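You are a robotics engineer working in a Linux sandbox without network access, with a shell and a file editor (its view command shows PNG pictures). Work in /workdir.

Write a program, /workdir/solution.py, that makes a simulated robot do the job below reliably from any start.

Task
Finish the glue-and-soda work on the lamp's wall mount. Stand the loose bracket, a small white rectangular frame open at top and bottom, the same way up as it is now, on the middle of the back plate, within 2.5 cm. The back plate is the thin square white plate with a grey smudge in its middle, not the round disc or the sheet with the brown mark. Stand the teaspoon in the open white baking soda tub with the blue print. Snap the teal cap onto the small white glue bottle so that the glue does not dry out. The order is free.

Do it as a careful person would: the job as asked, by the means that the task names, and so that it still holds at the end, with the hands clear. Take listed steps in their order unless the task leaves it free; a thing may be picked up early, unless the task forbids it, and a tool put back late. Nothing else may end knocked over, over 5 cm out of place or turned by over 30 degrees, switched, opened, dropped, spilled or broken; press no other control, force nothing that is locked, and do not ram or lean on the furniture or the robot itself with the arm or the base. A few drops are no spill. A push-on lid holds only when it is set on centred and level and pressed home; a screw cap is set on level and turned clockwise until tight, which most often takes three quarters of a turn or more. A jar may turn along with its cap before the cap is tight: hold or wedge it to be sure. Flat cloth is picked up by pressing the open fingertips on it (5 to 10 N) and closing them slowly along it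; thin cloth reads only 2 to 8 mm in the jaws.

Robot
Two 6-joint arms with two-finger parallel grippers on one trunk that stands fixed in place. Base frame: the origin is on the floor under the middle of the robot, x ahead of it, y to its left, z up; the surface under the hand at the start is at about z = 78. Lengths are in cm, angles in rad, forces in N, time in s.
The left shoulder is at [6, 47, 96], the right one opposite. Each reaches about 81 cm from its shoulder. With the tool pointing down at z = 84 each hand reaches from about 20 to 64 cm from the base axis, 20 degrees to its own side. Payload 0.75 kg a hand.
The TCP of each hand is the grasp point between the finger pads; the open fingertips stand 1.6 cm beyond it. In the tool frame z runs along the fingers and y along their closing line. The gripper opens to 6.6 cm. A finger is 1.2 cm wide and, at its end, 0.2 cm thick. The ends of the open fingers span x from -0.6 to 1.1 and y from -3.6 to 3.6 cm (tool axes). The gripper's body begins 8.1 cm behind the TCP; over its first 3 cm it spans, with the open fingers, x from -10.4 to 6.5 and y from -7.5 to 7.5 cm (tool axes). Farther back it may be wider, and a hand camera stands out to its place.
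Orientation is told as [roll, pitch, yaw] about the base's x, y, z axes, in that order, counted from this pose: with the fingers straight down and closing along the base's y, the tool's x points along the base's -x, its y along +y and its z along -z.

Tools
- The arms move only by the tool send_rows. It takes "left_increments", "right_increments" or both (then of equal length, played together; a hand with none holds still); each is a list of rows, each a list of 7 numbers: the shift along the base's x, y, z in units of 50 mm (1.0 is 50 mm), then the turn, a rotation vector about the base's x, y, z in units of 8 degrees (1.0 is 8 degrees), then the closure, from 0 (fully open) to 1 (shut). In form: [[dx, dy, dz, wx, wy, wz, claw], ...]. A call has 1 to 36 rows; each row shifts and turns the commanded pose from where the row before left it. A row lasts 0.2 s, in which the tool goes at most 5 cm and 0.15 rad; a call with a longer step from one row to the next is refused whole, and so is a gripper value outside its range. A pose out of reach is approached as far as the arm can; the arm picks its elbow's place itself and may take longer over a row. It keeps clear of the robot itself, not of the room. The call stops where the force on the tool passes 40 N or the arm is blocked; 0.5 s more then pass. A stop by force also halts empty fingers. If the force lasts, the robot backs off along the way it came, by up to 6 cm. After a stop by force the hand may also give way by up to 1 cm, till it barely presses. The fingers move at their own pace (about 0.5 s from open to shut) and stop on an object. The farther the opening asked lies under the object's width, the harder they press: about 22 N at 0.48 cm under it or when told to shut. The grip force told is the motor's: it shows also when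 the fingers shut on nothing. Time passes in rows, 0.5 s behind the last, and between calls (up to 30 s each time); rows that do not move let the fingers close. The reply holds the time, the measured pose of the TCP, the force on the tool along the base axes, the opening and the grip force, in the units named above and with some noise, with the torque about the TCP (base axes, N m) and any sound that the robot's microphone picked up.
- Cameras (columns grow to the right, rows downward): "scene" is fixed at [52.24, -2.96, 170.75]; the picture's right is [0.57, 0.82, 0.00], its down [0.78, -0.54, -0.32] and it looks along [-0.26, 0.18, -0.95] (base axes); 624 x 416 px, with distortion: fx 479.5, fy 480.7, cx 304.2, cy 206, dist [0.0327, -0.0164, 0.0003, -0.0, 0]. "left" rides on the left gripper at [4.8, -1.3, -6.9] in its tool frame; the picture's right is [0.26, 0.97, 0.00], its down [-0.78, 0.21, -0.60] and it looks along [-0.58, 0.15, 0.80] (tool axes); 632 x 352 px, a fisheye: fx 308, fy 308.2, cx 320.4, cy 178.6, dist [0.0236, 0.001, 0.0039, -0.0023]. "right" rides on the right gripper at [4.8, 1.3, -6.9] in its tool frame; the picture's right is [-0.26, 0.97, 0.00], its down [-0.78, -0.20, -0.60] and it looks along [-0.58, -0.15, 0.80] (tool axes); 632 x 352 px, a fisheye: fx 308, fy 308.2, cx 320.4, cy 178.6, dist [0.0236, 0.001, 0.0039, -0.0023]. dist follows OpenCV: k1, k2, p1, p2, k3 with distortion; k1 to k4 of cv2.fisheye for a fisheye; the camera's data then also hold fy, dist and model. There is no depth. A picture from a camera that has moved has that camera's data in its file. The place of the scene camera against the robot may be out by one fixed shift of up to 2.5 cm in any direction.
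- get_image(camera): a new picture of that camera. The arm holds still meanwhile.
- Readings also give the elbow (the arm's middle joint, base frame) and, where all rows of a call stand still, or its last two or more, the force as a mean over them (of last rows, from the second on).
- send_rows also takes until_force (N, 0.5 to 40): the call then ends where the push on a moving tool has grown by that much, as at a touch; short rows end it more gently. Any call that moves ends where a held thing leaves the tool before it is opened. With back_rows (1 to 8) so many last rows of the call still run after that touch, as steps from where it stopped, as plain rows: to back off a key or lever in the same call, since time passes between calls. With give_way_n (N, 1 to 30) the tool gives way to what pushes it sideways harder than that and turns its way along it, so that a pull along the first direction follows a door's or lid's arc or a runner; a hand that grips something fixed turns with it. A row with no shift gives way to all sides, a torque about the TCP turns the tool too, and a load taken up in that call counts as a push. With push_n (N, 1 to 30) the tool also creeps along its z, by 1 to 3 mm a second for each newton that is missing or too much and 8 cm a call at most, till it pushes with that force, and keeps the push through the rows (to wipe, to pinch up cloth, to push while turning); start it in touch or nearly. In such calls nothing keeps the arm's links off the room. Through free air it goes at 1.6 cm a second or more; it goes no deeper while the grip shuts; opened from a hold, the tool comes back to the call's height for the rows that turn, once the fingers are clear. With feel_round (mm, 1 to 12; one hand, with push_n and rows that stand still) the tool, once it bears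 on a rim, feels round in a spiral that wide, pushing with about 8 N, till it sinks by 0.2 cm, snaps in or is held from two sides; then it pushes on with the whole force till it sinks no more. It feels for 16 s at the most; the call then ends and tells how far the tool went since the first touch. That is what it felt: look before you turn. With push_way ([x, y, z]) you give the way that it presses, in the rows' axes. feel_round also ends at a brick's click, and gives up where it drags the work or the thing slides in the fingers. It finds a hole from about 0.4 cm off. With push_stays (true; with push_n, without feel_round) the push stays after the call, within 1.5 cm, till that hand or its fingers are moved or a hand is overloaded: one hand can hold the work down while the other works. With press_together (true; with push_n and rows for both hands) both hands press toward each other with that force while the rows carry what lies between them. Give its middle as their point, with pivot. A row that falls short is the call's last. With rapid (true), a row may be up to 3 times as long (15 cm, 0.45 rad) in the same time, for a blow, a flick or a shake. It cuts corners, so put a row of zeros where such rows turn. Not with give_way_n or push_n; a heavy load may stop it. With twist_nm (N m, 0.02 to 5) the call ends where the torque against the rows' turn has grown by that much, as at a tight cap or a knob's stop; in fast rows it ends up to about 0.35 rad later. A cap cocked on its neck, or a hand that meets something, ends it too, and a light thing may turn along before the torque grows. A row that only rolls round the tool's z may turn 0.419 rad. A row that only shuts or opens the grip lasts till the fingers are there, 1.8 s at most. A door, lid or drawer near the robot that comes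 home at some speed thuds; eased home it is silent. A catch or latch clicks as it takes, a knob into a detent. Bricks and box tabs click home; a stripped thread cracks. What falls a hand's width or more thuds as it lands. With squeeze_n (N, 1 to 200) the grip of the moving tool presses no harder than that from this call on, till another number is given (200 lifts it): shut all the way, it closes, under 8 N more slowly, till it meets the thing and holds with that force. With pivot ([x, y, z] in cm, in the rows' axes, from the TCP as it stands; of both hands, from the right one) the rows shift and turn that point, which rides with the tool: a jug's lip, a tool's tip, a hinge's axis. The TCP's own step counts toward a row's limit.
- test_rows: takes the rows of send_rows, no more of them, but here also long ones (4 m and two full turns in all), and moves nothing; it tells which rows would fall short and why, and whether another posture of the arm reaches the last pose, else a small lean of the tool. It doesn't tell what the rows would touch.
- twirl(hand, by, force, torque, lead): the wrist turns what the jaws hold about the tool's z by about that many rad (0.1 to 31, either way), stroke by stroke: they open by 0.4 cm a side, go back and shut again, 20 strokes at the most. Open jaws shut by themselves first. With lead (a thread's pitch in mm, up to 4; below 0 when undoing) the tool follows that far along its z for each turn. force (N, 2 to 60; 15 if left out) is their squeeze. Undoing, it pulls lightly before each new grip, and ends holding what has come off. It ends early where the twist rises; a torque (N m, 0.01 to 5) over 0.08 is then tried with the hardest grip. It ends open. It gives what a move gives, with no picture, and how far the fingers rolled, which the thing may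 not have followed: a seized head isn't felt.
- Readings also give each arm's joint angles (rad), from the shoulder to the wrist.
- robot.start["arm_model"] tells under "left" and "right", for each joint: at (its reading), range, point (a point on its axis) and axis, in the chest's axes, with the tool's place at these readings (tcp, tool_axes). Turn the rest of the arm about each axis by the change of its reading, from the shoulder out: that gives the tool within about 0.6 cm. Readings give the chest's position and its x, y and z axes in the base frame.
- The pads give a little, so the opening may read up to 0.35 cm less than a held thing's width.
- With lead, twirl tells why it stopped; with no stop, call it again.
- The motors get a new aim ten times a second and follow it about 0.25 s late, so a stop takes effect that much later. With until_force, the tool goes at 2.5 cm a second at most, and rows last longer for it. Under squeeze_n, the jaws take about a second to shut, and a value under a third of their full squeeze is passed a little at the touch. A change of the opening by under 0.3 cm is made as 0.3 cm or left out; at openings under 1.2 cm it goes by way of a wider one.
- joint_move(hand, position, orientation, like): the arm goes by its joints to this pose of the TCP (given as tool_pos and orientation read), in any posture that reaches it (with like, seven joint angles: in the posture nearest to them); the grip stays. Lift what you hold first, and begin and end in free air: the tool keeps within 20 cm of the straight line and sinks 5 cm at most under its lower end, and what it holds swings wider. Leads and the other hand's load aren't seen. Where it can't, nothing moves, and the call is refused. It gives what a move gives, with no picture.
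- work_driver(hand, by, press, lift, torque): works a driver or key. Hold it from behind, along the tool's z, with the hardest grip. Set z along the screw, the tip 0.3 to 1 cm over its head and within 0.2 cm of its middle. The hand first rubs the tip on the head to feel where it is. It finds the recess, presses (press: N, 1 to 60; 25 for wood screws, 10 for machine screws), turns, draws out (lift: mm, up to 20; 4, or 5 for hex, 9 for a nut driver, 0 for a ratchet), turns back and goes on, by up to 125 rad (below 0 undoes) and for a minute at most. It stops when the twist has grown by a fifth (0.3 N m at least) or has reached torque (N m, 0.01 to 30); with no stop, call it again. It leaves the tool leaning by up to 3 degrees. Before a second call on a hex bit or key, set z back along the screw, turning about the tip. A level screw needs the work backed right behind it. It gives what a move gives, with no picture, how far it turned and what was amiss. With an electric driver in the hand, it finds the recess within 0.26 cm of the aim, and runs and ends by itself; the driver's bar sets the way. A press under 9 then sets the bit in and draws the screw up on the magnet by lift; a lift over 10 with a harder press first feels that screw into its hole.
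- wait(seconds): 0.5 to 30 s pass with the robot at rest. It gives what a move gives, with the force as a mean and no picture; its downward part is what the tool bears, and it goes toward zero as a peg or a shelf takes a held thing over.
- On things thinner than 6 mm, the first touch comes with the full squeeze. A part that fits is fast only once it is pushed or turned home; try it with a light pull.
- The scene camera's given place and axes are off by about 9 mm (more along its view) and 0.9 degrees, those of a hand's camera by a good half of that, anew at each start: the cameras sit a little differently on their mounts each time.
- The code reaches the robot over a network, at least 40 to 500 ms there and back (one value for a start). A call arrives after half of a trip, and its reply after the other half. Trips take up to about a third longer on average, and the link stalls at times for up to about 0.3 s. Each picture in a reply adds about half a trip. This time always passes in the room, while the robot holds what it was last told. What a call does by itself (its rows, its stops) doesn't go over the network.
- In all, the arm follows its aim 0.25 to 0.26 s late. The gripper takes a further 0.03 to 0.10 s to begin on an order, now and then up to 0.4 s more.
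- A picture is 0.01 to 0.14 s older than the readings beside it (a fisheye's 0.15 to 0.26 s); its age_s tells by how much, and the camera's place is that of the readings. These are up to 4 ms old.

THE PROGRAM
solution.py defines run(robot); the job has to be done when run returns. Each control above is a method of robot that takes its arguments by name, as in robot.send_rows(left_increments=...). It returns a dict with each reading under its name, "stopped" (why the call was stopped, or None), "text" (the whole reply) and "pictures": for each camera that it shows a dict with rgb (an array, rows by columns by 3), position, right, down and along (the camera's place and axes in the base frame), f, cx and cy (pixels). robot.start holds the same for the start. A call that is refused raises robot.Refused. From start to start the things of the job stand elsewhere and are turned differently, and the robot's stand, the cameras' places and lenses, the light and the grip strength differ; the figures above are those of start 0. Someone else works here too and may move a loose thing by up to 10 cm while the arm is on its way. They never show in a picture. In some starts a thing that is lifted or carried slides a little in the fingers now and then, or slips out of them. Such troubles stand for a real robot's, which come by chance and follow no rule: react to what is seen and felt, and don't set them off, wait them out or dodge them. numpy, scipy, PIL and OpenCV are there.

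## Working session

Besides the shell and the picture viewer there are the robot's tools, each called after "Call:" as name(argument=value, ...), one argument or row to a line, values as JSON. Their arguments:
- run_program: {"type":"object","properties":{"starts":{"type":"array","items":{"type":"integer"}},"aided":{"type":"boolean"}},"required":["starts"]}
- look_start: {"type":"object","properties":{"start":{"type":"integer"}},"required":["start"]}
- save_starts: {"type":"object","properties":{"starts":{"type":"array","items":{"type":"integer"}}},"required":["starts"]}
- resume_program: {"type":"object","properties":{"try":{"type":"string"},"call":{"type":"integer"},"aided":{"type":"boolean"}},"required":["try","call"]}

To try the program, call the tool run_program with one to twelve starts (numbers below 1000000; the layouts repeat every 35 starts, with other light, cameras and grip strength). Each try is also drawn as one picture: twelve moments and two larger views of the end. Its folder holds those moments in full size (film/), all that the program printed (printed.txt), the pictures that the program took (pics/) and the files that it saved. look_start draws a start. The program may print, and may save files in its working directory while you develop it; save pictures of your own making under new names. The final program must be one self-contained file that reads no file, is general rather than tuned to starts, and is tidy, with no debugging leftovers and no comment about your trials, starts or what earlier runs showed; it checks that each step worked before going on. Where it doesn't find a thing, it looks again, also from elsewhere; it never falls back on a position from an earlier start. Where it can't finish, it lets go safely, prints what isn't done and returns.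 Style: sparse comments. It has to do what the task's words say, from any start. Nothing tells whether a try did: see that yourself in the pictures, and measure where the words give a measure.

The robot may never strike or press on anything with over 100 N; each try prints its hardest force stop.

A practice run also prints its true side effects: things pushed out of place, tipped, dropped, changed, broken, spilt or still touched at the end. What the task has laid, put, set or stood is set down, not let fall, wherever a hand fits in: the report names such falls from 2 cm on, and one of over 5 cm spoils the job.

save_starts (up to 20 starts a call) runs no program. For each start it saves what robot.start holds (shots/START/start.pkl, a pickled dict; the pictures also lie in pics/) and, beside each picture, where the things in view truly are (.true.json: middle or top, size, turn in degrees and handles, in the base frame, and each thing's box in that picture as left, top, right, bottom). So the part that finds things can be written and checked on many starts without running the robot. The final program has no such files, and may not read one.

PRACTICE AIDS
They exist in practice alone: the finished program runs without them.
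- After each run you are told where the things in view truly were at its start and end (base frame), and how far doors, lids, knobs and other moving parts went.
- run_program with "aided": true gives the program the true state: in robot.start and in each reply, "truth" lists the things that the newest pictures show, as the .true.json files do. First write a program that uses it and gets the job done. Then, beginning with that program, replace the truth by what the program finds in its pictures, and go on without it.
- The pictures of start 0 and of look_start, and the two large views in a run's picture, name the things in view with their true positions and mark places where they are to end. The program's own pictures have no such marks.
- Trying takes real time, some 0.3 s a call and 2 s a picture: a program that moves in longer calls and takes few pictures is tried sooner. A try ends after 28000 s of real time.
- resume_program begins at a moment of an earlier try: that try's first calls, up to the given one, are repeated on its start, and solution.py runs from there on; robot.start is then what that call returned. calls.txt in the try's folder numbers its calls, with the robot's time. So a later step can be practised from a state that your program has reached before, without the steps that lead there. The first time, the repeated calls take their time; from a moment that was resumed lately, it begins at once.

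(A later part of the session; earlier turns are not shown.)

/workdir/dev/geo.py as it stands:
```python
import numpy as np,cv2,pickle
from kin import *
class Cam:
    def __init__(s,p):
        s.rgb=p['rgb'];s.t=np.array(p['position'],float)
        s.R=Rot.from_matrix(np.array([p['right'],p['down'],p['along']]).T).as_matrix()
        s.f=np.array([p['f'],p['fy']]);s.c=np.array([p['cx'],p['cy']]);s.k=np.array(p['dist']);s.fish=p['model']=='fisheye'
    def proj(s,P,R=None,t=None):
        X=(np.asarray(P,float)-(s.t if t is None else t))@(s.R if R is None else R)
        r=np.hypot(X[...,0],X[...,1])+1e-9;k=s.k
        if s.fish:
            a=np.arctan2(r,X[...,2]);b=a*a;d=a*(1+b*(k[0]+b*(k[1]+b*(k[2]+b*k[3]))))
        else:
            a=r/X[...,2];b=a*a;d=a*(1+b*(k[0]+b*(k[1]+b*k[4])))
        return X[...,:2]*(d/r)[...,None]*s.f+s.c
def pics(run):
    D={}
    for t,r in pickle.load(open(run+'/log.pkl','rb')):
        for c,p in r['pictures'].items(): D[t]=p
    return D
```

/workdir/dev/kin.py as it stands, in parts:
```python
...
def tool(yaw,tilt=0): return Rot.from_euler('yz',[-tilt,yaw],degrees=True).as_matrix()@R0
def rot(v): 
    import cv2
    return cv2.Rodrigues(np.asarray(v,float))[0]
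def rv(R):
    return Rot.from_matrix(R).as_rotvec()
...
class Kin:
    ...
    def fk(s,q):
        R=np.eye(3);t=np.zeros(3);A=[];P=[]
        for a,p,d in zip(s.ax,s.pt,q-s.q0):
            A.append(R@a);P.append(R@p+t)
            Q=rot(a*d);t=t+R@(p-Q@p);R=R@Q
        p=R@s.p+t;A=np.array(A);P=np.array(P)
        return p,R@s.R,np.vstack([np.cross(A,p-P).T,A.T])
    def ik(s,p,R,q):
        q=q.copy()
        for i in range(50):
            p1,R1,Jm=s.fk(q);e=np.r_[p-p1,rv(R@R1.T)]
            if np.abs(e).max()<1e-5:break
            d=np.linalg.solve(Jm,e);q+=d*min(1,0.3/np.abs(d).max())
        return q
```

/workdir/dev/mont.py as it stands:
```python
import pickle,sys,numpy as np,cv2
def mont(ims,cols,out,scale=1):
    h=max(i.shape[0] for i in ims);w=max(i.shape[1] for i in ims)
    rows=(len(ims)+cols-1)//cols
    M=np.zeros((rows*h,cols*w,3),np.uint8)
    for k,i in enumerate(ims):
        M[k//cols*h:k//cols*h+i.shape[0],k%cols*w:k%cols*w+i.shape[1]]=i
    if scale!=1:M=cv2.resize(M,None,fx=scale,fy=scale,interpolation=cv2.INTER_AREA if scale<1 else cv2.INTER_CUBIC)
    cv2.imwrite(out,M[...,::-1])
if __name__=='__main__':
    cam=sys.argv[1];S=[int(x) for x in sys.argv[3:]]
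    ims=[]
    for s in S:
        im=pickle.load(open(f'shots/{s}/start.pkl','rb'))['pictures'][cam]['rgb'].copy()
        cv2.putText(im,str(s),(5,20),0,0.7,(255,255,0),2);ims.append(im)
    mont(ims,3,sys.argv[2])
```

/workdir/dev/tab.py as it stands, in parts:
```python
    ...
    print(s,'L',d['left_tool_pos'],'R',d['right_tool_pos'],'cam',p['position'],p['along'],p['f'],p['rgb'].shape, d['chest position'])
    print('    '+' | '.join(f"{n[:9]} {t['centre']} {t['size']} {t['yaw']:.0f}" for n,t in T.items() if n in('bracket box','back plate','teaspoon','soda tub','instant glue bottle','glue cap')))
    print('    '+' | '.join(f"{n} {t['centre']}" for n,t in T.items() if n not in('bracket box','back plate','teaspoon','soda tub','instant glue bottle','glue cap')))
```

View /workdir/dev/m1.png

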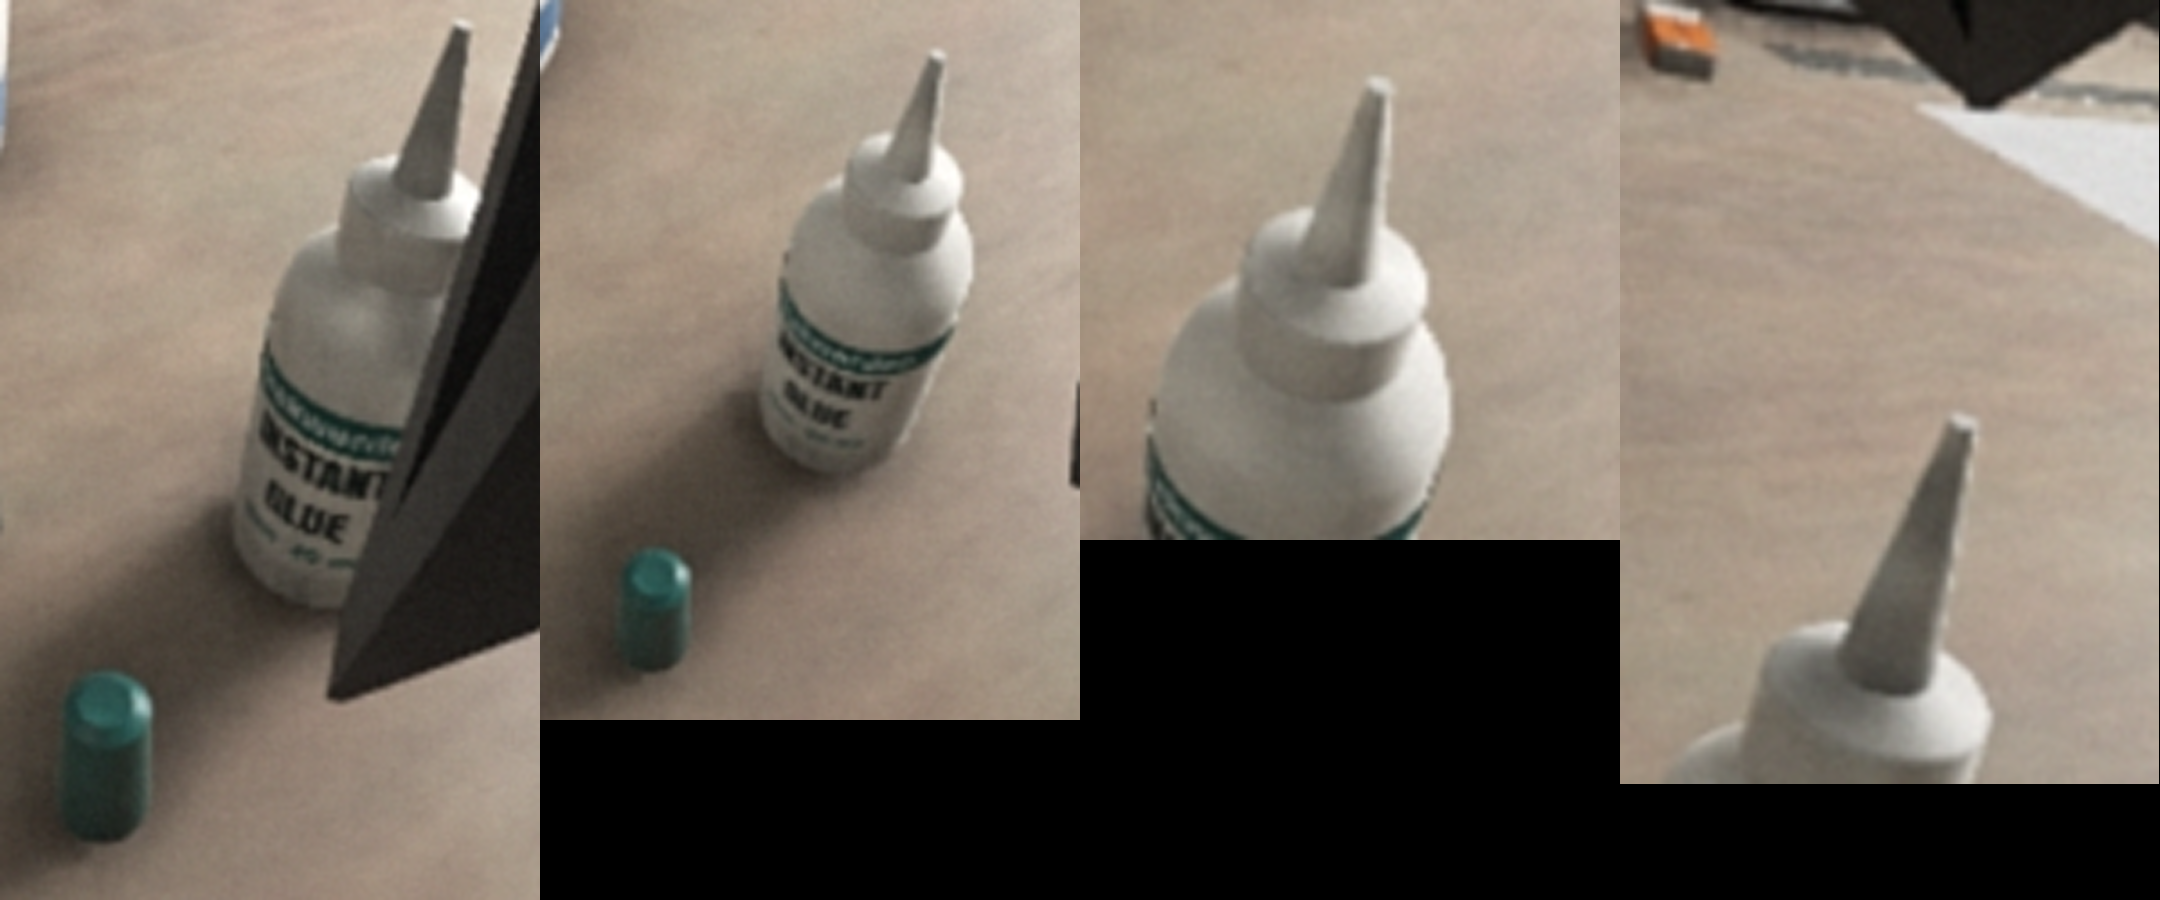

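```bash
cd /workdir; cat > dev/fit.py <<'E'
import numpy as np,cv2
from geo import *
from scipy.ndimage import map_coordinates
def unit(v): return v/np.maximum(np.linalg.norm(v,axis=-1,keepdims=True),1e-9)
def seg(a,b,step=0.3):
    a=np.array(a,float);b=np.array(b,float);n=max(2,int(np.linalg.norm(b-a)/step))
    u=((np.arange(n)+.5)/n)[:,None];return a+u*(b-a),np.tile(unit(b-a),(n,1))
def cat(L): return tuple(np.concatenate(x) for x in zip(*L))
def rect(a,b,z,step=0.3):
    c=[(a,b,z),(-a,b,z),(-a,-b,z),(a,-b,z)];return cat([seg(c[i],c[(i+1)%4],step) for i in range(4)])
def ring(r,z,n=60):
    a=np.arange(n)*2*np.pi/n;return np.c_[r*np.cos(a),r*np.sin(a),np.full(n,z)],np.c_[-np.sin(a),np.cos(a),0*a]
def lathe(prof,C,step=0.12):
    prof=np.array(prof,float);d=np.diff(prof,axis=0);ang=np.arctan2(-d[:,0],d[:,1]);L=[]
    for i in range(len(d)):
        n=max(1,int(np.hypot(*d[i])/step));u=(np.arange(n)+.5)/n
        L.append(np.c_[prof[i]+u[:,None]*d[i],np.full(n,ang[i])])
    S=np.concatenate(L);r,z,a=S.T;rho=np.hypot(C[0],C[1]);f0=np.arctan2(C[1],C[0])
    c=(r*np.cos(a)+np.sin(a)*(z-C[2]))/(np.cos(a)*rho+1e-9);ok=np.abs(c)<1
    r,z,a,f=r[ok],z[ok],a[ok],np.arccos(c[ok])
    r,z,a,f=np.r_[r,r],np.r_[z,z],np.r_[a,a],np.r_[f0+f,f0-f]
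    P=np.c_[r*np.cos(f),r*np.sin(f),z];N=np.c_[np.cos(a)*np.cos(f),np.cos(a)*np.sin(f),np.sin(a)]
    out=[(P,unit(np.cross(N,C-P)))]
    for i in range(1,len(d)):
        if ang[i]>ang[i-1]:
            P,T=ring(*prof[i],max(8,int(prof[i,0]*2*np.pi/step)));e=unit(P*[1,1,0]);V=C-P
            s=[np.cos(b)*(e*V).sum(1)+np.sin(b)*V[:,2] for b in ang[i-1:i+1]]
            k=s[0]*s[1]<0;out.append((P[k],(T*np.sign(s[0])[:,None])[k]))
    P,T=cat(out)
    Q=P[:,None]+unit(C-P)[:,None]*np.arange(.2,9,.15)[None,:,None]
    inside=np.hypot(Q[...,0],Q[...,1])<np.interp(Q[...,2],prof[1:-1,1],prof[1:-1,0],left=0,right=0)-0.01
    k=~inside.any(1);return P[k],T[k]
BOTTLE=[(0,0),(1.3,0),(1.4,.15),(1.4,4.4),(1.3,4.9),(1.0,5.3),(.72,5.5),(.72,6.2),(.32,6.4),(.1,8.6),(0,8.6)]
CAP=[(0,0),(.7,0),(.7,2.5),(.45,2.8),(0,2.8)]
SH={'back plate':lambda C:rect(5,5.3,.2),'bracket box':lambda C:rect(2,3.5,4),'soda tub':lambda C:ring(4.2,6.9),
 'instant glue bottle':lambda C:lathe(BOTTLE,C),'glue cap':lambda C:lathe(CAP,C)}
def feats(rgb,s=0.8):
    l=np.log(cv2.GaussianBlur(rgb.astype(np.float32),(0,0),s)+20)
    return np.dstack([l.mean(2),3*(l[...,0]-l[...,2]),3*(l[...,0]-l[...,1])])
def samp(im,uv):
    sh=uv.shape[:-1];m=uv.reshape(-1,sh[-1],2).astype(np.float32)
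    return cv2.remap(im,m,None,cv2.INTER_LINEAR,borderMode=cv2.BORDER_REPLICATE).reshape(*sh,-1)
def edges(F,uv,n,rng):
    s=np.arange(-rng-1,rng+1.01,.5);pr=samp(F,uv[:,None]+s[None,:,None]*n[:,None])
    g=np.linalg.norm(pr[:,2:]-pr[:,:-2],axis=2);s=s[1:-1]
    w=g*np.exp(-.5*(s/rng)**2);w[:,[0,-1]]=0;i=np.clip(w.argmax(1),1,len(s)-2);k=np.arange(len(i))
    a,b,c=g[k,i-1],g[k,i],g[k,i+1];off=np.clip(.5*(a-c)/np.minimum(a-2*b+c,-1e-6),-1,1)
    return s[i]+.5*off,b
def world(T,cam,t=None):
    t=cam.t if t is None else t;L=[]
    for th in T:
        if th['name'] in SH:
            Q=rot([0,0,np.radians(th['yaw'])]);o=np.array([*th['centre'][:2],78.])
            P,D=SH[th['name']](Q.T@(t-o));L.append((P@Q.T+o,D@Q.T))
    return cat(L)
def fingermask(rgb):
    m=(cv2.GaussianBlur(rgb.max(2),(0,0),1)<55).astype(np.uint8);m=cv2.morphologyEx(m,cv2.MORPH_OPEN,np.ones((5,5)))
    n,l=cv2.connectedComponents(m);k=np.isin(l,[i for i in np.unique(l[-1]) if i]);return cv2.dilate(k.astype(np.uint8),np.ones((9,9)))
def fitcam(p,T,x0=None,rngs=(25,20,15,10,6,4,3,2,2,1.5,1.5)):
    cam=Cam(p);F=feats(cam.rgb);M=fingermask(cam.rgb);x=np.zeros(6) if x0 is None else x0.copy();h,w=M.shape
    pr=lambda x,P:cam.proj(P,rot(x[3:])@cam.R,cam.t+x[:3])
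    for rng in rngs:
        P,D=world(T,cam,cam.t+x[:3]);uv=pr(x,P);t=unit(pr(x,P+.01*D)-uv);n=t[:,::-1]*[1,-1]
        ok=(uv>3).all(1)&(uv<[w-4,h-4]).all(1);ok[ok]=M[uv[ok,1].astype(int),uv[ok,0].astype(int)]==0
        P,uv,n=P[ok],uv[ok],n[ok]
        if len(P)<20:return None
        d,g=edges(F,uv,n,rng)
        Jm=np.array([((pr(x+1e-4*e,P)-uv)*n).sum(1)/1e-4 for e in np.eye(6)]).T
        dx=np.zeros(6);pri=np.diag([1/1.]*3+[1/.06]*3)**2*max(1,rng/2)**2
        for i in range(8):
            r=d-Jm@dx;wt=np.minimum(g/.08,1)/(1+(r/(rng/4))**2)**2
            H=(Jm.T*wt)@Jm+pri;dx=np.linalg.solve(H,(Jm.T*wt)@d-pri@x)
        x+=dx
    return x,np.sqrt(np.diag(np.linalg.inv(H))),np.mean(np.abs(r)<1),pr(x,P),len(P)
def draw(rgb,uvs,s=2):
    im=cv2.resize(rgb,None,fx=s,fy=s,interpolation=cv2.INTER_CUBIC)
    for uv,c in zip(uvs,[(255,0,0),(0,255,0),(0,0,255),(255,255,0),(255,0,255),(0,255,255)]*5):
        for u in uv:
            if np.abs(u).max()<2000:cv2.circle(im,tuple(np.round((u+.5)*s-.5).astype(int)),1 if s>1 else 0,c,-1)
    return im
E
python3 - <<'E'
import sys;sys.path.insert(0,'/workdir/dev')
from fit import *
from mont import mont
np.set_printoptions(precision=2,suppress=True,linewidth=200)
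D=pics('runs/003_start0');T=pickle.load(open('runs/003_start0/log.pkl','rb'))[2][1]['truth']
ims=[]
for t in ['b100','b91','bt30','c88','c84','k95']:
    cam=Cam(D[t]);ims.append(draw(cam.rgb,[cam.proj(world(T,cam)[0])],1))
    r=fitcam(D[t],T);print(t,r[0][:3],np.degrees(r[0][3:]),r[1][:3],np.degrees(r[1][3:]),r[2],r[4])
    ims[-1]=draw(cam.rgb,[cam.proj(world(T,cam)[0]),r[3]],1)
mont(ims,3,'dev/m1.png')
E
```

```text
b100 [-1.24 -0.03 -0.6 ] [-3.19 -0.03  4.22] [0.11 0.07 0.09] [0.14 0.27 0.1 ] 0.7994428969359332 359
b91 [-0.55 -0.4  -0.09] [-1.79  1.91  4.8 ] [0.07 0.07 0.05] [0.2  0.23 0.11] 0.6920415224913494 289
bt30 [-0.61 -0.35  0.04] [-2.28  2.18  5.35] [0.05 0.09 0.1 ] [0.38 0.3  0.19] 0.6954022988505747 174
c88 [-0.06 -0.2   0.35] [-1.5   2.25  1.98] [0.05 0.09 0.05] [0.21 0.17 0.2 ] 0.6470588235294118 306
c84 [-0.85 -0.18  0.22] [-2.71  1.37  5.84] [0.07 0.12 0.04] [0.32 0.23 0.18] 0.8978494623655914 186
k95 [-0.64 -0.38  0.03] [-3.46 -0.04  4.8 ] [0.05 0.05 0.06] [0.12 0.15 0.05] 0.8666666666666667 345
```

View /workdir/dev/m1.png

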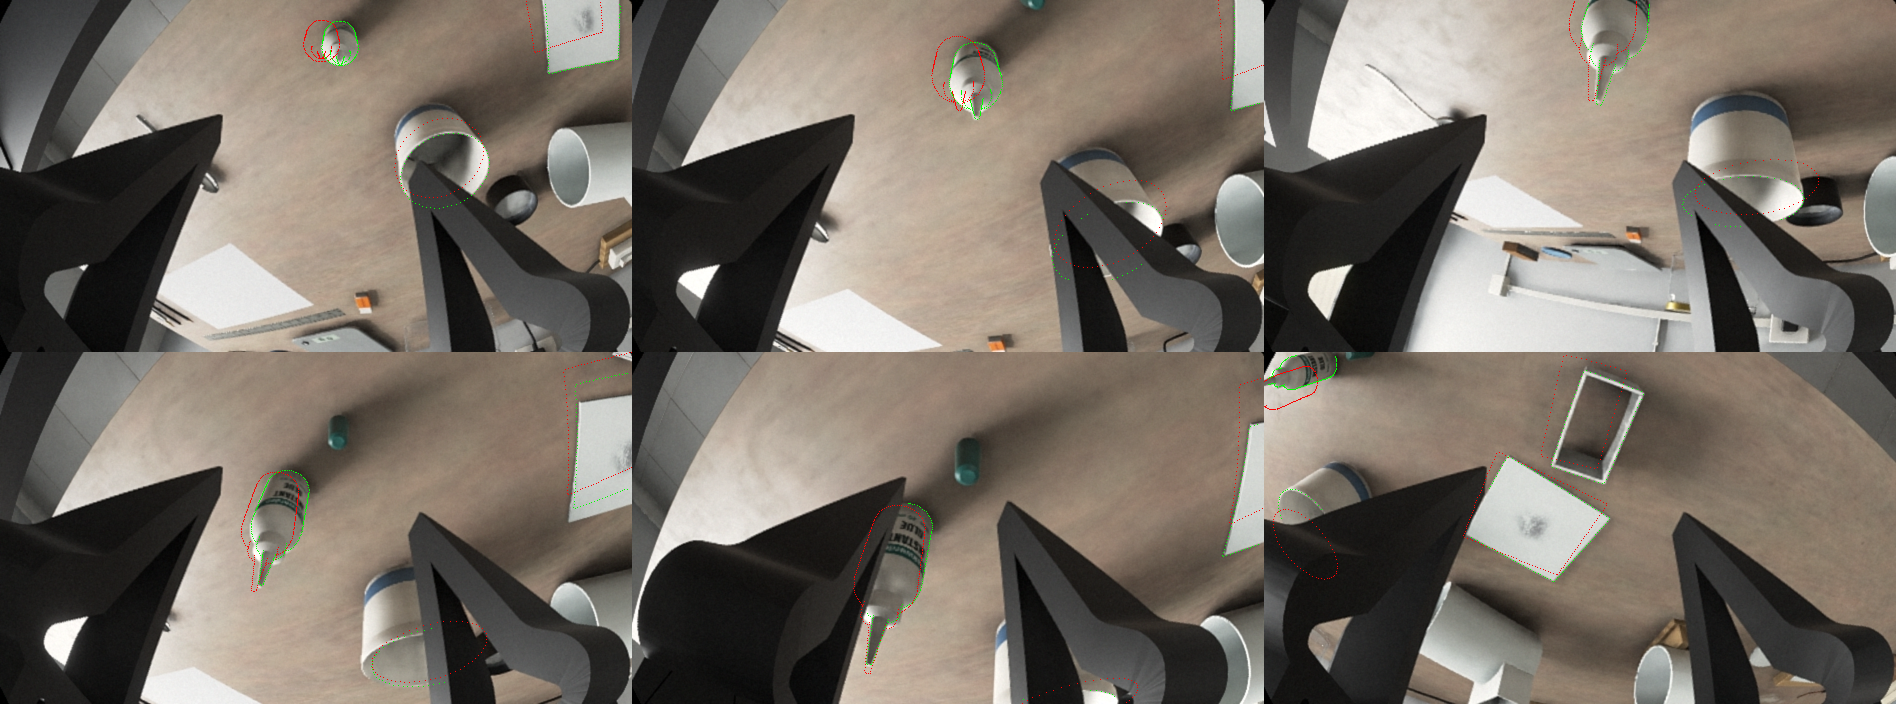

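```bash
cd /workdir; cat dev/kin.py > solution.py; cat >> solution.py <<'E'
import pickle,time
LOG=[]
class H:
    def __init__(s,robot):
        s.r=robot; s.last=robot.start
        s.K={h:Kin(robot.start,h) for h in('left','right')}
        s.q={h:s.K[h].q0.copy() for h in s.K}
        s.claw={'left':0,'right':0}
    def go(s,h,p,R,claw=None,tag='',hold=2,**kw):
        K=s.K[h];q=K.ik(np.array(p,float),R,s.q[h]);q0=s.q[h]
        if claw is not None:s.claw[h]=claw
        p0,R0_,_=K.fk(q0);p=np.array(p,float)
        w=rv(R@R0_.T)
        n=int(max(1,np.ceil(np.linalg.norm(p-p0)/3),np.ceil(np.linalg.norm(w)/0.14)))
        rows=[[*((p-p0)/n/5),*(np.degrees(w)/n/8),s.claw[h]]]*n+[[0]*6+[s.claw[h]]]*hold
        r=s.r.send_rows(**{h+'_increments':[list(map(float,x)) for x in rows]},**kw)
        s.q[h]=q; s.last=r; r['qc']=q.copy()
        e=np.array(r[h+'_tool_pos'])-p
        print(tag,h,p.round(1),'err',e.round(1),q.round(2),r['stopped'],[k for k in r if 'reach' in k])
        LOG.append((tag,r))
        return r
    def pic(s,c,tag):
        r=s.r.get_image(camera=c);r['state']=s.last;LOG.append((tag,r));return r
def run(robot):
    a=H(robot)
    T={t['name']:t for t in robot.start['truth']}
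    LOG.append(('start',robot.start))
    a.go('left',[25,50,105],tool(0)); r=a.go('right',[25,-45,105],tool(0))
    r=a.pic('scene','park')
    for t in r['truth']:T[t['name']]=t
    P=lambda n:np.array(T[n]['centre'])
    rng=np.random.default_rng(int(abs(robot.start['left_tool_pos'][0])*100))
    for h,sg in(('left',1),('right',-1)):
        K=a.K[h]
        for c in (0,.5,1):
            a.go(h,[28,sg*38,100],tool(0),claw=c,hold=3);a.pic(h,f'{h}_f{c}')
        n=0
        for it in range(3000):
            tg=P(rng.choice(['back plate','bracket box','soda tub','instant glue bottle']))*.6+.4*P('back plate' if h=='left' else 'soda tub')
            az=np.degrees(np.arctan2(tg[1]-sg*47,tg[0]-6))
            yaw=az+rng.uniform(-70,70);R=rot(np.radians(rng.uniform(-10,28))*np.array([np.sin(np.radians(az)),-np.cos(np.radians(az)),0]))@tool(yaw)
            d=R@np.array([-.3,.1*sg,.95]);p=tg-d*rng.uniform(17,30)-R@np.array([4.8,-1.3*sg,-6.9])
            if p[2]<92 or p[0]<20 or (np.hypot(*(p[:2]-[62,P('glue cap')[1]+16 if 'glue cap' in T else 20]))<14 and p[2]<96):continue
            q=K.ik(p,R,a.q[h]);pp=K.fk(q)[0]
            if np.abs(pp-p).max()>.01 or q[2]<.4 or q[2]>2.6 or abs(q[3])>1 or q[4]<.4 or q[4]>2 or abs(q[5])>2:continue
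            a.go(h,p,R,tag=f'{h}{n}');a.pic(h,f'{h}{n}');n+=1
            if n==20:break
        p,R,_=K.fk(a.q[h]);a.go(h,[p[0]-3,p[1]+3*sg,max(p[2],98)],R)
        a.go(h,[25,47*sg,105],tool(0))
    pickle.dump(LOG,open('log.pkl','wb'))
E
```

```text
(no output)
```

Call:
run_program(
  starts=[0,3,12,26],
  aided=true,
)

```text
start 0: the program ran to its end; ended at 151 s after 99 calls; force stops 0; side effects: none; picture: runs/004_start0/film.png
truly, at the start (base frame, cm): bracket box middle [33.5, 30.5, 80.0], turned -90.0 degrees; back plate middle [45.2, 28.6, 78.1], turned -15.0 degrees; teaspoon middle [34.2, -18.7, 78.7], turned 5.0 degrees; soda tub middle [48.6, 7.1, 81.5], turned 48.0 degrees; instant glue bottle middle [34.8, 4.8, 82.3], turned -157.0 degrees; glue cap middle [33.0, 10.0, 79.4], turned -90.0 degrees; pipe lamp body middle [60.8, 26.0, 83.6], turned -114.0 degrees; small powder cup middle [62.3, 12.8, 79.6], turned -90.0 degrees; marked pipe middle [57.0, 53.0, 84.8], turned -90.0 degrees
truly, at the end (base frame, cm): bracket box middle [33.5, 30.5, 80.0], turned -90.0 degrees; back plate middle [45.2, 28.6, 78.1], turned -15.0 degrees; teaspoon middle [34.2, -18.7, 78.7], turned 5.0 degrees; soda tub middle [48.6, 7.1, 81.5], turned 48.0 degrees; instant glue bottle middle [34.8, 4.8, 82.3], turned -157.0 degrees; marked pipe middle [57.0, 53.0, 84.8], turned -90.0 degrees; pipe cradle middle [57.0, 53.0, 79.8], turned -90.0 degrees; pencil middle [58.6, -58.5, 78.4], turned 4.0 degrees; drawing compass middle [58.1, -63.5, 78.6], turned 0.0 degrees
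]
 left [ 25.  47. 105.] err [-0.1 -0.1 -0.4] [ 0.   -0.56  2.12 -0.    1.59 -0.  ] None []
 right [ 28. -38. 100.] err [-0.1 -0.2  1.4] [ 0.39 -0.38  2.15  0.    1.37  0.39] None []
 right [ 28. -38. 100.] err [-0.1 -0.2  1.3] [ 0.39 -0.38  2.15  0.    1.37  0.39] None []
 right [ 28. -38. 100.] err [-0.1 -0.1  1.3] [ 0.39 -0.38  2.15  0.    1.37  0.39] None []
right0 right [37.9 -0.1 95. ] err [ 0.1 -0.3  0.6] [ 0.97  0.55  1.17  0.01  1.1  -1.04] None []
right1 right [42.5  2.8 95.9] err [-0.2 -0.3  0.3] [ 0.94  0.75  0.79 -0.01  1.24  0.52] None []
right2 right [37.9  4.  93. ] err [ 0.3 -0.3  0.9] [ 1.01  0.8   0.79 -0.    1.33  0.86] None []
right3 right [43.2  1.  98.9] err [-0.3 -0.2  0.6] [ 0.91  0.86  0.47 -0.    1.56 -0.26] None []
right4 right [39.5  9.6 95.6] err [ 0.2 -0.5  0.1] [ 1.04  0.88  0.6  -0.01  1.2  -0.22] None []
right5 right [42.6  1.9 98.2] err [-0.1 -0.2 -1.1] [ 0.93  0.85  0.52 -0.01  1.5   0.07] None []
right6 right [36.4 -3.1 96.3] err [ 0.  -0.2 -1.2] [ 0.96  0.35  1.48  0.02  0.87 -1.02] None []
right7 right [42.5  2.2 97.3] err [-0.2 -0.3  0.4] [ 0.94  0.79  0.65 -0.01  1.39  0.21] None []
right8 right [45.5  2.1 92.5] err [-0.3 -0.3  0.7] [ 0.89  0.79  0.84  0.    1.13 -1.02] None []
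right9 right [43.9  2.9 92.1] err [-0.1 -0.4 -1.9] [ 0.92  0.72  0.99 -0.01  0.98  0.32] None []
right10 right [43.  -0.3 97.6] err [-0.2 -0.1 -2. ] [ 0.9   0.66  0.91  0.    1.24 -0.46] None []
right11 right [40.2  1.6 97.6] err [ 0.1 -0.1 -1.7] [ 0.97  0.56  1.1  -0.03  1.04  0.79] None []
right12 right [40.4  1.3 99. ] err [-0.3 -0.1  0.5] [ 0.96  0.61  0.95 -0.02  1.21  0.48] None []
right13 right [42.4  3.5 96.2] err [-0.2 -0.2  0.5] [ 0.95  0.72  0.85 -0.02  1.16  1.12] None []
right14 right [ 45.   -1.3 100.2] err [-0.2  0.1  0.5] [ 0.86  0.78  0.58  0.01  1.51 -1.05] None []
right15 right [38.7  2.  92.5] err [-0.5 -0.4 -1.5] [ 0.98  0.68  1.02  0.    1.16 -1.22] None []
right16 right [ 34.8  -2.  100.3] err [ 0.4  0.1 -1.2] [ 1.    0.43  1.18 -0.    1.25 -0.29] None []
right17 right [45.   3.1 92.1] err [-0.3 -0.1  0.4] [ 0.91  0.84  0.75 -0.    1.18 -0.26] None []
right18 right [37.1  1.3 97.5] err [ 0.4 -0.4 -1.7] [ 1.    0.72  0.77 -0.    1.48 -0.33] None []
right19 right [36.2  2.7 98.7] err [ 0.1 -0.2  0.6] [ 1.03  0.84  0.51 -0.    1.66  0.25] None []
 right [33.2 -0.3 98.7] err [ 0.3  0.2 -1.4] [ 1.05  0.58  0.97 -0.01  1.46  0.27] None []
 right [ 25. -47. 105.] err [0.4 0.2 0.9] [ 0.   -0.56  2.12  0.    1.59 -0.  ] None []

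start 3: the program ran to its end; ended at 153 s after 99 calls; force stops 0; side effects: none; picture: runs/004_start3/film.png
truly, at the start (base frame, cm): bracket box middle [33.3, 10.7, 80.0], turned -90.0 degrees; back plate middle [45.7, 26.9, 78.1], turned -162.0 degrees; teaspoon middle [29.3, -26.6, 78.7], turned -118.0 degrees; soda tub middle [53.5, -6.7, 81.5], turned 91.0 degrees; instant glue bottle middle [28.7, -3.5, 82.3], turned -11.0 degrees; glue cap middle [33.0, 5.0, 79.4], turned -90.0 degrees; pipe lamp body middle [60.8, 21.0, 83.6], turned -114.0 degrees; small powder cup middle [62.3, 7.8, 79.6], turned -90.0 degrees
truly, at the end (base frame, cm): bracket box middle [33.3, 10.7, 80.0], turned -90.0 degrees; back plate middle [45.7, 26.9, 78.1], turned -162.0 degrees; teaspoon middle [29.3, -26.6, 78.7], turned -118.0 degrees; soda tub middle [53.5, -6.7, 81.5], turned 91.0 degrees; instant glue bottle middle [28.7, -3.5, 82.3], turned -11.0 degrees; marked pipe middle [57.0, 48.0, 84.8], turned -90.0 degrees; pipe cradle middle [57.0, 48.0, 79.8], turned -90.0 degrees; paper sheet middle [60.5, -45.0, 78.0], its own corners [[49.7, -30.3, 78.0], [50.3, -60.0, 78.0], [71.3, -59.7, 78.0], [70.7, -30.0, 78.0]], 100% lying open; top disc middle [55.0, 65.0, 78.1], turned -90.0 degrees
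t [ 25.  47. 105.] err [-0.3  0.   0.3] [ 0.   -0.56  2.12 -0.    1.59 -0.  ] None []
 right [ 28. -38. 100.] err [-0.1 -0.   0.8] [ 0.39 -0.38  2.16  0.    1.37  0.39] None []
 right [ 28. -38. 100.] err [-0.1 -0.   0.8] [ 0.39 -0.38  2.16  0.    1.37  0.39] None []
 right [ 28. -38. 100.] err [-0.1 -0.   0.7] [ 0.39 -0.38  2.16  0.    1.37  0.39] None []
right0 right [50.1 -9.4 93.9] err [-0.  -0.3 -0. ] [ 0.71  0.7   0.93 -0.    1.31 -0.39] None []
right1 right [32.1 -9.6 97.1] err [ 0.2 -0.  -1. ] [ 0.97  0.14  1.74 -0.02  0.91  0.47] None []
right2 right [ 33.5 -11.7  96.6] err [-0.1  0.1 -1. ] [ 0.91  0.12  1.79  0.    0.88 -0.48] None []
right3 right [ 36.   -2.7 100.3] err [-0.1  0.  -0. ] [0.98 0.76 0.59 0.   1.83 1.04] None []
right4 right [35.7  0.4 95.7] err [ 0.1 -0.2 -2. ] [ 1.02  0.5   1.24 -0.02  1.05  1.09] None []
right5 right [44.5  5.1 94. ] err [-0.1 -0.  -0.2] [ 0.93  0.88  0.63  0.01  1.22 -0.88] None []
right6 right [33.1 -8.9 95.9] err [ 0.2  0.  -1.2] [ 0.96  0.19  1.7  -0.02  0.91  0.49] None []
right7 right [34.7 -8.7 92. ] err [-0.   0.1  0.6] [ 0.93  0.24  1.8  -0.01  0.69  0.06] None []
right8 right [45.5 -8.5 99.7] err [-0.1  0.  -0. ] [ 0.78  0.46  1.17 -0.03  1.17  1.09] None []
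right9 right [ 29.8  -9.5 100.1] err [ 0.3  0.1 -1. ] [ 1.03  0.03  1.81 -0.07  0.85  1.3 ] None []
right10 right [35.3 -7.1 97.5] err [-0.2 -0.1  0.1] [ 0.94  0.42  1.27 -0.    1.35  0.08] None []
right11 right [ 48.3 -14.2  98.7] err [-0.3 -0.1 -0.1] [ 0.65  0.41  1.29  0.02  1.12 -1.16] None []
right12 right [47.2 -9.6 93.5] err [ 0.  -0.1  0.4] [ 0.74  0.43  1.46 -0.03  0.76  0.97] None []
right13 right [ 49.8 -12.3  97.4] err [-0.1 -0.  -0. ] [ 0.67  0.56  1.06  0.01  1.27 -1.14] None []
right14 right [ 35.9  -2.3 101.1] err [0.3 0.  0. ] [0.98 0.79 0.51 0.   1.87 1.17] None []
right15 right [ 29.2 -10.2 100.3] err [ 0.2  0.2 -0.8] [ 1.03 -0.    1.84 -0.07  0.85  1.12] None []
right16 right [33.7 -3.3 97. ] err [-0.3 -0.1  0.1] [ 1.01  0.31  1.51 -0.03  0.92  0.32] None []
right17 right [36.7 -8.2 93.9] err [-0.2  0.   0.1] [ 0.9   0.38  1.47  0.    1.09 -0.91] None []
right18 right [ 36.4 -11.3  98.7] err [ 0.2  0.4 -1.2] [ 0.86  0.23  1.53  0.01  1.14 -1.22] None []
right19 right [33.9 -9.8 99. ] err [ 0.2  0.1 -1.4] [ 0.93  0.24  1.5  -0.    1.2  -0.18] None []
 right [ 30.9 -12.8  99. ] err [ 0.1  0.1 -0.9] [ 0.95  0.1   1.69 -0.01  1.15 -0.16] None []
 right [ 25. -47. 105.] err [0.1 0.4 0.2] [ 0.   -0.56  2.12  0.    1.59 -0.  ] None []

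start 12: the program ran to its end; ended at 137 s after 99 calls; force stops 0; side effects: none; picture: runs/004_start12/film.png
truly, at the start (base frame, cm): bracket box middle [39.1, 11.1, 80.0], turned -90.0 degrees; back plate middle [39.1, 22.6, 78.1], turned 58.0 degrees; teaspoon middle [32.8, -18.1, 78.7], turned -30.0 degrees; soda tub middle [56.2, -5.7, 81.5], turned 67.0 degrees; instant glue bottle middle [42.6, 0.6, 82.3], turned -139.0 degrees; glue cap middle [33.0, 5.0, 79.4], turned -90.0 degrees; pipe lamp body middle [60.8, 21.0, 83.6], turned -114.0 degrees; small powder cup middle [62.3, 7.8, 79.6], turned -90.0 degrees; marked pipe middle [57.0, 48.0, 84.8], turned -90.0 degrees
truly, at the end (base frame, cm): bracket box middle [39.1, 11.1, 80.0], turned -90.0 degrees; back plate middle [39.1, 22.6, 78.1], turned 58.0 degrees; teaspoon middle [32.8, -18.1, 78.7], turned -30.0 degrees; soda tub middle [56.2, -5.7, 81.5], turned 67.0 degrees; instant glue bottle middle [42.6, 0.6, 82.3], turned -139.0 degrees; pipe cradle middle [57.0, 48.0, 79.8], turned -90.0 degrees; paper sheet middle [60.5, -45.0, 78.0], its own corners [[49.7, -30.3, 78.0], [50.3, -60.0, 78.0], [71.3, -59.7, 78.0], [70.7, -30.0, 78.0]], 100% lying open
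t [ 25.  47. 105.] err [ 0.5 -0.2  0.7] [ 0.   -0.56  2.12 -0.    1.59 -0.  ] None []
 right [ 28. -38. 100.] err [-0.1 -0.3  0.7] [ 0.39 -0.38  2.16  0.    1.37  0.39] None []
 right [ 28. -38. 100.] err [-0.2 -0.2  0.6] [ 0.39 -0.38  2.16  0.    1.37  0.39] None []
 right [ 28. -38. 100.] err [-0.1 -0.2  0.6] [ 0.39 -0.38  2.16  0.    1.37  0.39] None []
right0 right [ 50.  -12.4  95. ] err [-0.2 -0.3 -0.1] [ 0.66  0.45  1.36  0.01  0.89 -0.93] None []
right1 right [45.8 -5.3 93.2] err [-0.2 -0.3 -0.1] [ 0.81  0.66  1.03  0.    1.21 -1.07] None []
right2 right [39.5  6.6 93.6] err [-0.3 -0.3 -0.4] [ 1.02  0.72  0.97 -0.03  0.97  1.17] None []
right3 right [41.7 -4.1 94.6] err [-0.3  0.1 -1.6] [ 0.87  0.44  1.4   0.02  0.84 -1.18] None []
right4 right [42.8 -4.8 98. ] err [-0.4 -0.  -0.1] [ 0.86  0.6   0.96 -0.01  1.37  0.3 ] None []
right5 right [45.3 -3.8 92.9] err [-0.5 -0.1 -0. ] [ 0.83  0.73  0.91 -0.    1.3   0.13] None []
right6 right [47.8 -9.2 97.2] err [-0.3  0.1 -1.8] [ 0.74  0.47  1.25 -0.02  1.02  0.59] None []
right7 right [ 51.1 -11.5  97.5] err [-0.5 -0.  -0.1] [ 0.66  0.6   0.99  0.01  1.27 -0.85] None []
right8 right [39.5 -7.5 96.5] err [-0.2 -0.2 -1.3] [ 0.88  0.28  1.6  -0.04  0.78  0.54] None []
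right9 right [50.8 -7.4 96.6] err [-0.5 -0.2 -0.2] [ 0.73  0.78  0.7  -0.01  1.43  0.55] None []
right10 right [39.8 -6.4 97.2] err [-0.2 -0.1 -1.5] [ 0.89  0.32  1.51 -0.04  0.86  0.83] None []
right11 right [50.4 -7.3 96. ] err [-0.4 -0.2 -0.3] [ 0.74  0.66  0.96 -0.02  1.2   1.01] None []
right12 right [40.6  4.1 94.6] err [-0.2 -0.3 -0.2] [ 0.98  0.75  0.84 -0.    1.2  -0.3 ] None []
right13 right [ 48.3  -9.7 101.6] err [-0.2  0.3 -1.8] [ 0.73  0.62  0.8  -0.01  1.5   0.1 ] None []
right14 right [43.5 -8.1 96.1] err [-0.2 -0.1 -1.6] [ 0.8   0.43  1.34  0.01  1.03 -0.8 ] None []
right15 right [41.9 -5.8 95. ] err [-0.3 -0.1 -1.7] [ 0.86  0.42  1.41 -0.02  0.9   0.56] None []
right16 right [39.1  1.3 97.8] err [-0.5 -0.3 -0.3] [ 0.98  0.59  1.03 -0.03  1.17  1.19] None []
right17 right [40.3 -5.8 99. ] err [-0.3  0.2 -1.5] [ 0.88  0.4   1.29 -0.02  1.12  0.67] None []
right18 right [40.2 -6.1 99.2] err [-0.3  0.2 -1.5] [ 0.88  0.39  1.29 -0.02  1.13  0.57] None []
right19 right [46.6 -2.9 92. ] err [-0.6 -0.1 -0.3] [ 0.83  0.99  0.43 -0.    1.62 -0.15] None []
 right [43.6 -5.9 98. ] err [-0.1  0.1 -2. ] [ 0.83  0.7   0.77 -0.    1.57 -0.14] None []
 right [ 25. -47. 105.] err [ 0.1 -0.   0.5] [-0.   -0.56  2.12 -0.    1.59 -0.  ] None []

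start 26: the program ran to its end; ended at 133 s after 99 calls; force stops 0; side effects: none; picture: runs/004_start26/film.png
truly, at the start (base frame, cm): bracket box middle [33.5, 18.8, 80.0], turned -90.0 degrees; back plate middle [45.0, 25.0, 78.1], turned -17.0 degrees; teaspoon middle [46.6, -20.8, 78.7], turned 0.0 degrees; soda tub middle [42.0, 4.3, 81.5], turned -5.0 degrees; instant glue bottle middle [32.2, -1.2, 82.3], turned -74.0 degrees; glue cap middle [33.0, 5.0, 79.4], turned -90.0 degrees; pipe lamp body middle [60.8, 21.0, 83.6], turned -114.0 degrees; small powder cup middle [62.3, 7.8, 79.6], turned -90.0 degrees; marked pipe middle [57.0, 48.0, 84.8], turned -90.0 degrees
truly, at the end (base frame, cm): bracket box middle [33.5, 18.8, 80.0], turned -90.0 degrees; back plate middle [45.0, 25.0, 78.1], turned -17.0 degrees; teaspoon middle [46.6, -20.8, 78.7], turned 0.0 degrees; soda tub middle [42.0, 4.3, 81.5], turned -5.0 degrees; instant glue bottle middle [32.2, -1.2, 82.3], turned -74.0 degrees; marked pipe middle [57.0, 48.0, 84.8], turned -90.0 degrees; pipe cradle middle [57.0, 48.0, 79.8], turned -90.0 degrees; top disc middle [55.0, 65.0, 78.1], turned -90.0 degrees; paper sheet middle [60.5, -45.0, 78.0], its own corners [[49.7, -30.3, 78.0], [50.3, -60.0, 78.0], [71.3, -59.7, 78.0], [70.7, -30.0, 78.0]], 100% lying open
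r [ 0.2 -0.1  0.5] [-0.   -0.56  2.12 -0.    1.59 -0.  ] None []
 right [ 28. -38. 100.] err [-0.2 -0.2  0.9] [ 0.39 -0.38  2.16  0.    1.37  0.39] None []
 right [ 28. -38. 100.] err [-0.2 -0.2  0.8] [ 0.39 -0.38  2.16  0.    1.37  0.39] None []
 right [ 28. -38. 100.] err [-0.2 -0.2  0.8] [ 0.39 -0.38  2.16  0.    1.37  0.39] None []
right0 right [33.7  9.8 92.7] err [-0.1 -0.3 -0. ] [ 1.12  0.95  0.52 -0.01  1.4   0.55] None []
right1 right [33.4 -4.8 94.7] err [-0.2 -0.2 -1.2] [ 0.99  0.32  1.55  0.01  0.94 -0.91] None []
right2 right [36.6 -6.8 97.7] err [-0.2 -0.1 -1.2] [ 0.91  0.23  1.63  0.03  0.81 -0.98] None []
right3 right [38.8  7.  94.2] err [-0.2 -0.4  0. ] [ 1.02  0.73  0.91  0.01  1.05 -0.61] None []
right4 right [35.1 -1.  92.2] err [-0.3 -0.1 -1.6] [ 1.01  0.62  1.12 -0.    1.27 -0.88] None []
right5 right [31.5  3.8 94.8] err [-0.2 -0.3 -1.7] [ 1.11  0.47  1.36 -0.01  0.85 -0.2 ] None []
right6 right [32.5 -2.7 92.1] err [-0.2 -0.3 -1.3] [ 1.04  0.34  1.64 -0.02  0.72  0.74] None []
right7 right [37.5  0.7 95.6] err [-0.2 -0.3  0.1] [ 0.99  0.61  1.03 -0.01  1.24  0.33] None []
right8 right [35.9 -5.6 96.2] err [-0.1 -0.2 -1.2] [ 0.94  0.26  1.64  0.01  0.77 -0.63] None []
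right9 right [32.7  9.5 94.9] err [-0.  -0.4  0.2] [ 1.13  0.93  0.47 -0.01  1.47  0.74] None []
right10 right [ 39.2  -2.2 101.5] err [ 0.1  0.  -2. ] [ 0.93  0.68  0.7   0.    1.62 -0.75] None []
right11 right [38.6  0.1 97.9] err [ 0.1 -0.3  0.2] [ 0.97  0.74  0.71 -0.    1.55 -0.28] None []
right12 right [ 30.6  -6.8 101.1] err [ 0.2 -0.2 -0.9] [ 1.02  0.21  1.48 -0.    1.19 -0.25] None []
right13 right [28.5 -7.5 98. ] err [ 0.  -0.2 -0.7] [ 1.06  0.08  1.81 -0.03  0.81  0.2 ] None []
right14 right [35.1 -0.4 92.3] err [-0.4 -0.3  0.3] [ 1.01  0.68  1.   -0.    1.37 -0.48] None []
right15 right [31.7 -3.2 95. ] err [-0.1 -0.3 -1.2] [ 1.05  0.34  1.52 -0.01  0.96  0.41] None []
right16 right [ 29.9  -2.  100.2] err [-0.  -0.3 -1.3] [ 1.09  0.34  1.34 -0.02  1.19  1.1 ] None []
right17 right [31.6  5.9 93.3] err [-0.2 -0.6  0.2] [ 1.12  0.54  1.29 -0.02  0.84  0.24] None []
right18 right [31.5 -6.5 96.2] err [-0.1 -0.  -0.9] [ 1.01  0.2   1.69  0.    0.86 -0.47] None []
right19 right [ 3.680e+01 -1.000e-01  1.013e+02] err [-0.2 -0.1  0.3] [ 0.99  0.71  0.64 -0.    1.65  0.06] None []
 right [ 33.8  -3.1 101.3] err [ 0.2 -0.  -1.4] [ 1.01  0.49  1.03 -0.01  1.48  0.08] None []
 right [ 25. -47. 105.] err [ 0.1 -0.1  0.6] [-0.   -0.56  2.12 -0.    1.59 -0.  ] None []
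```

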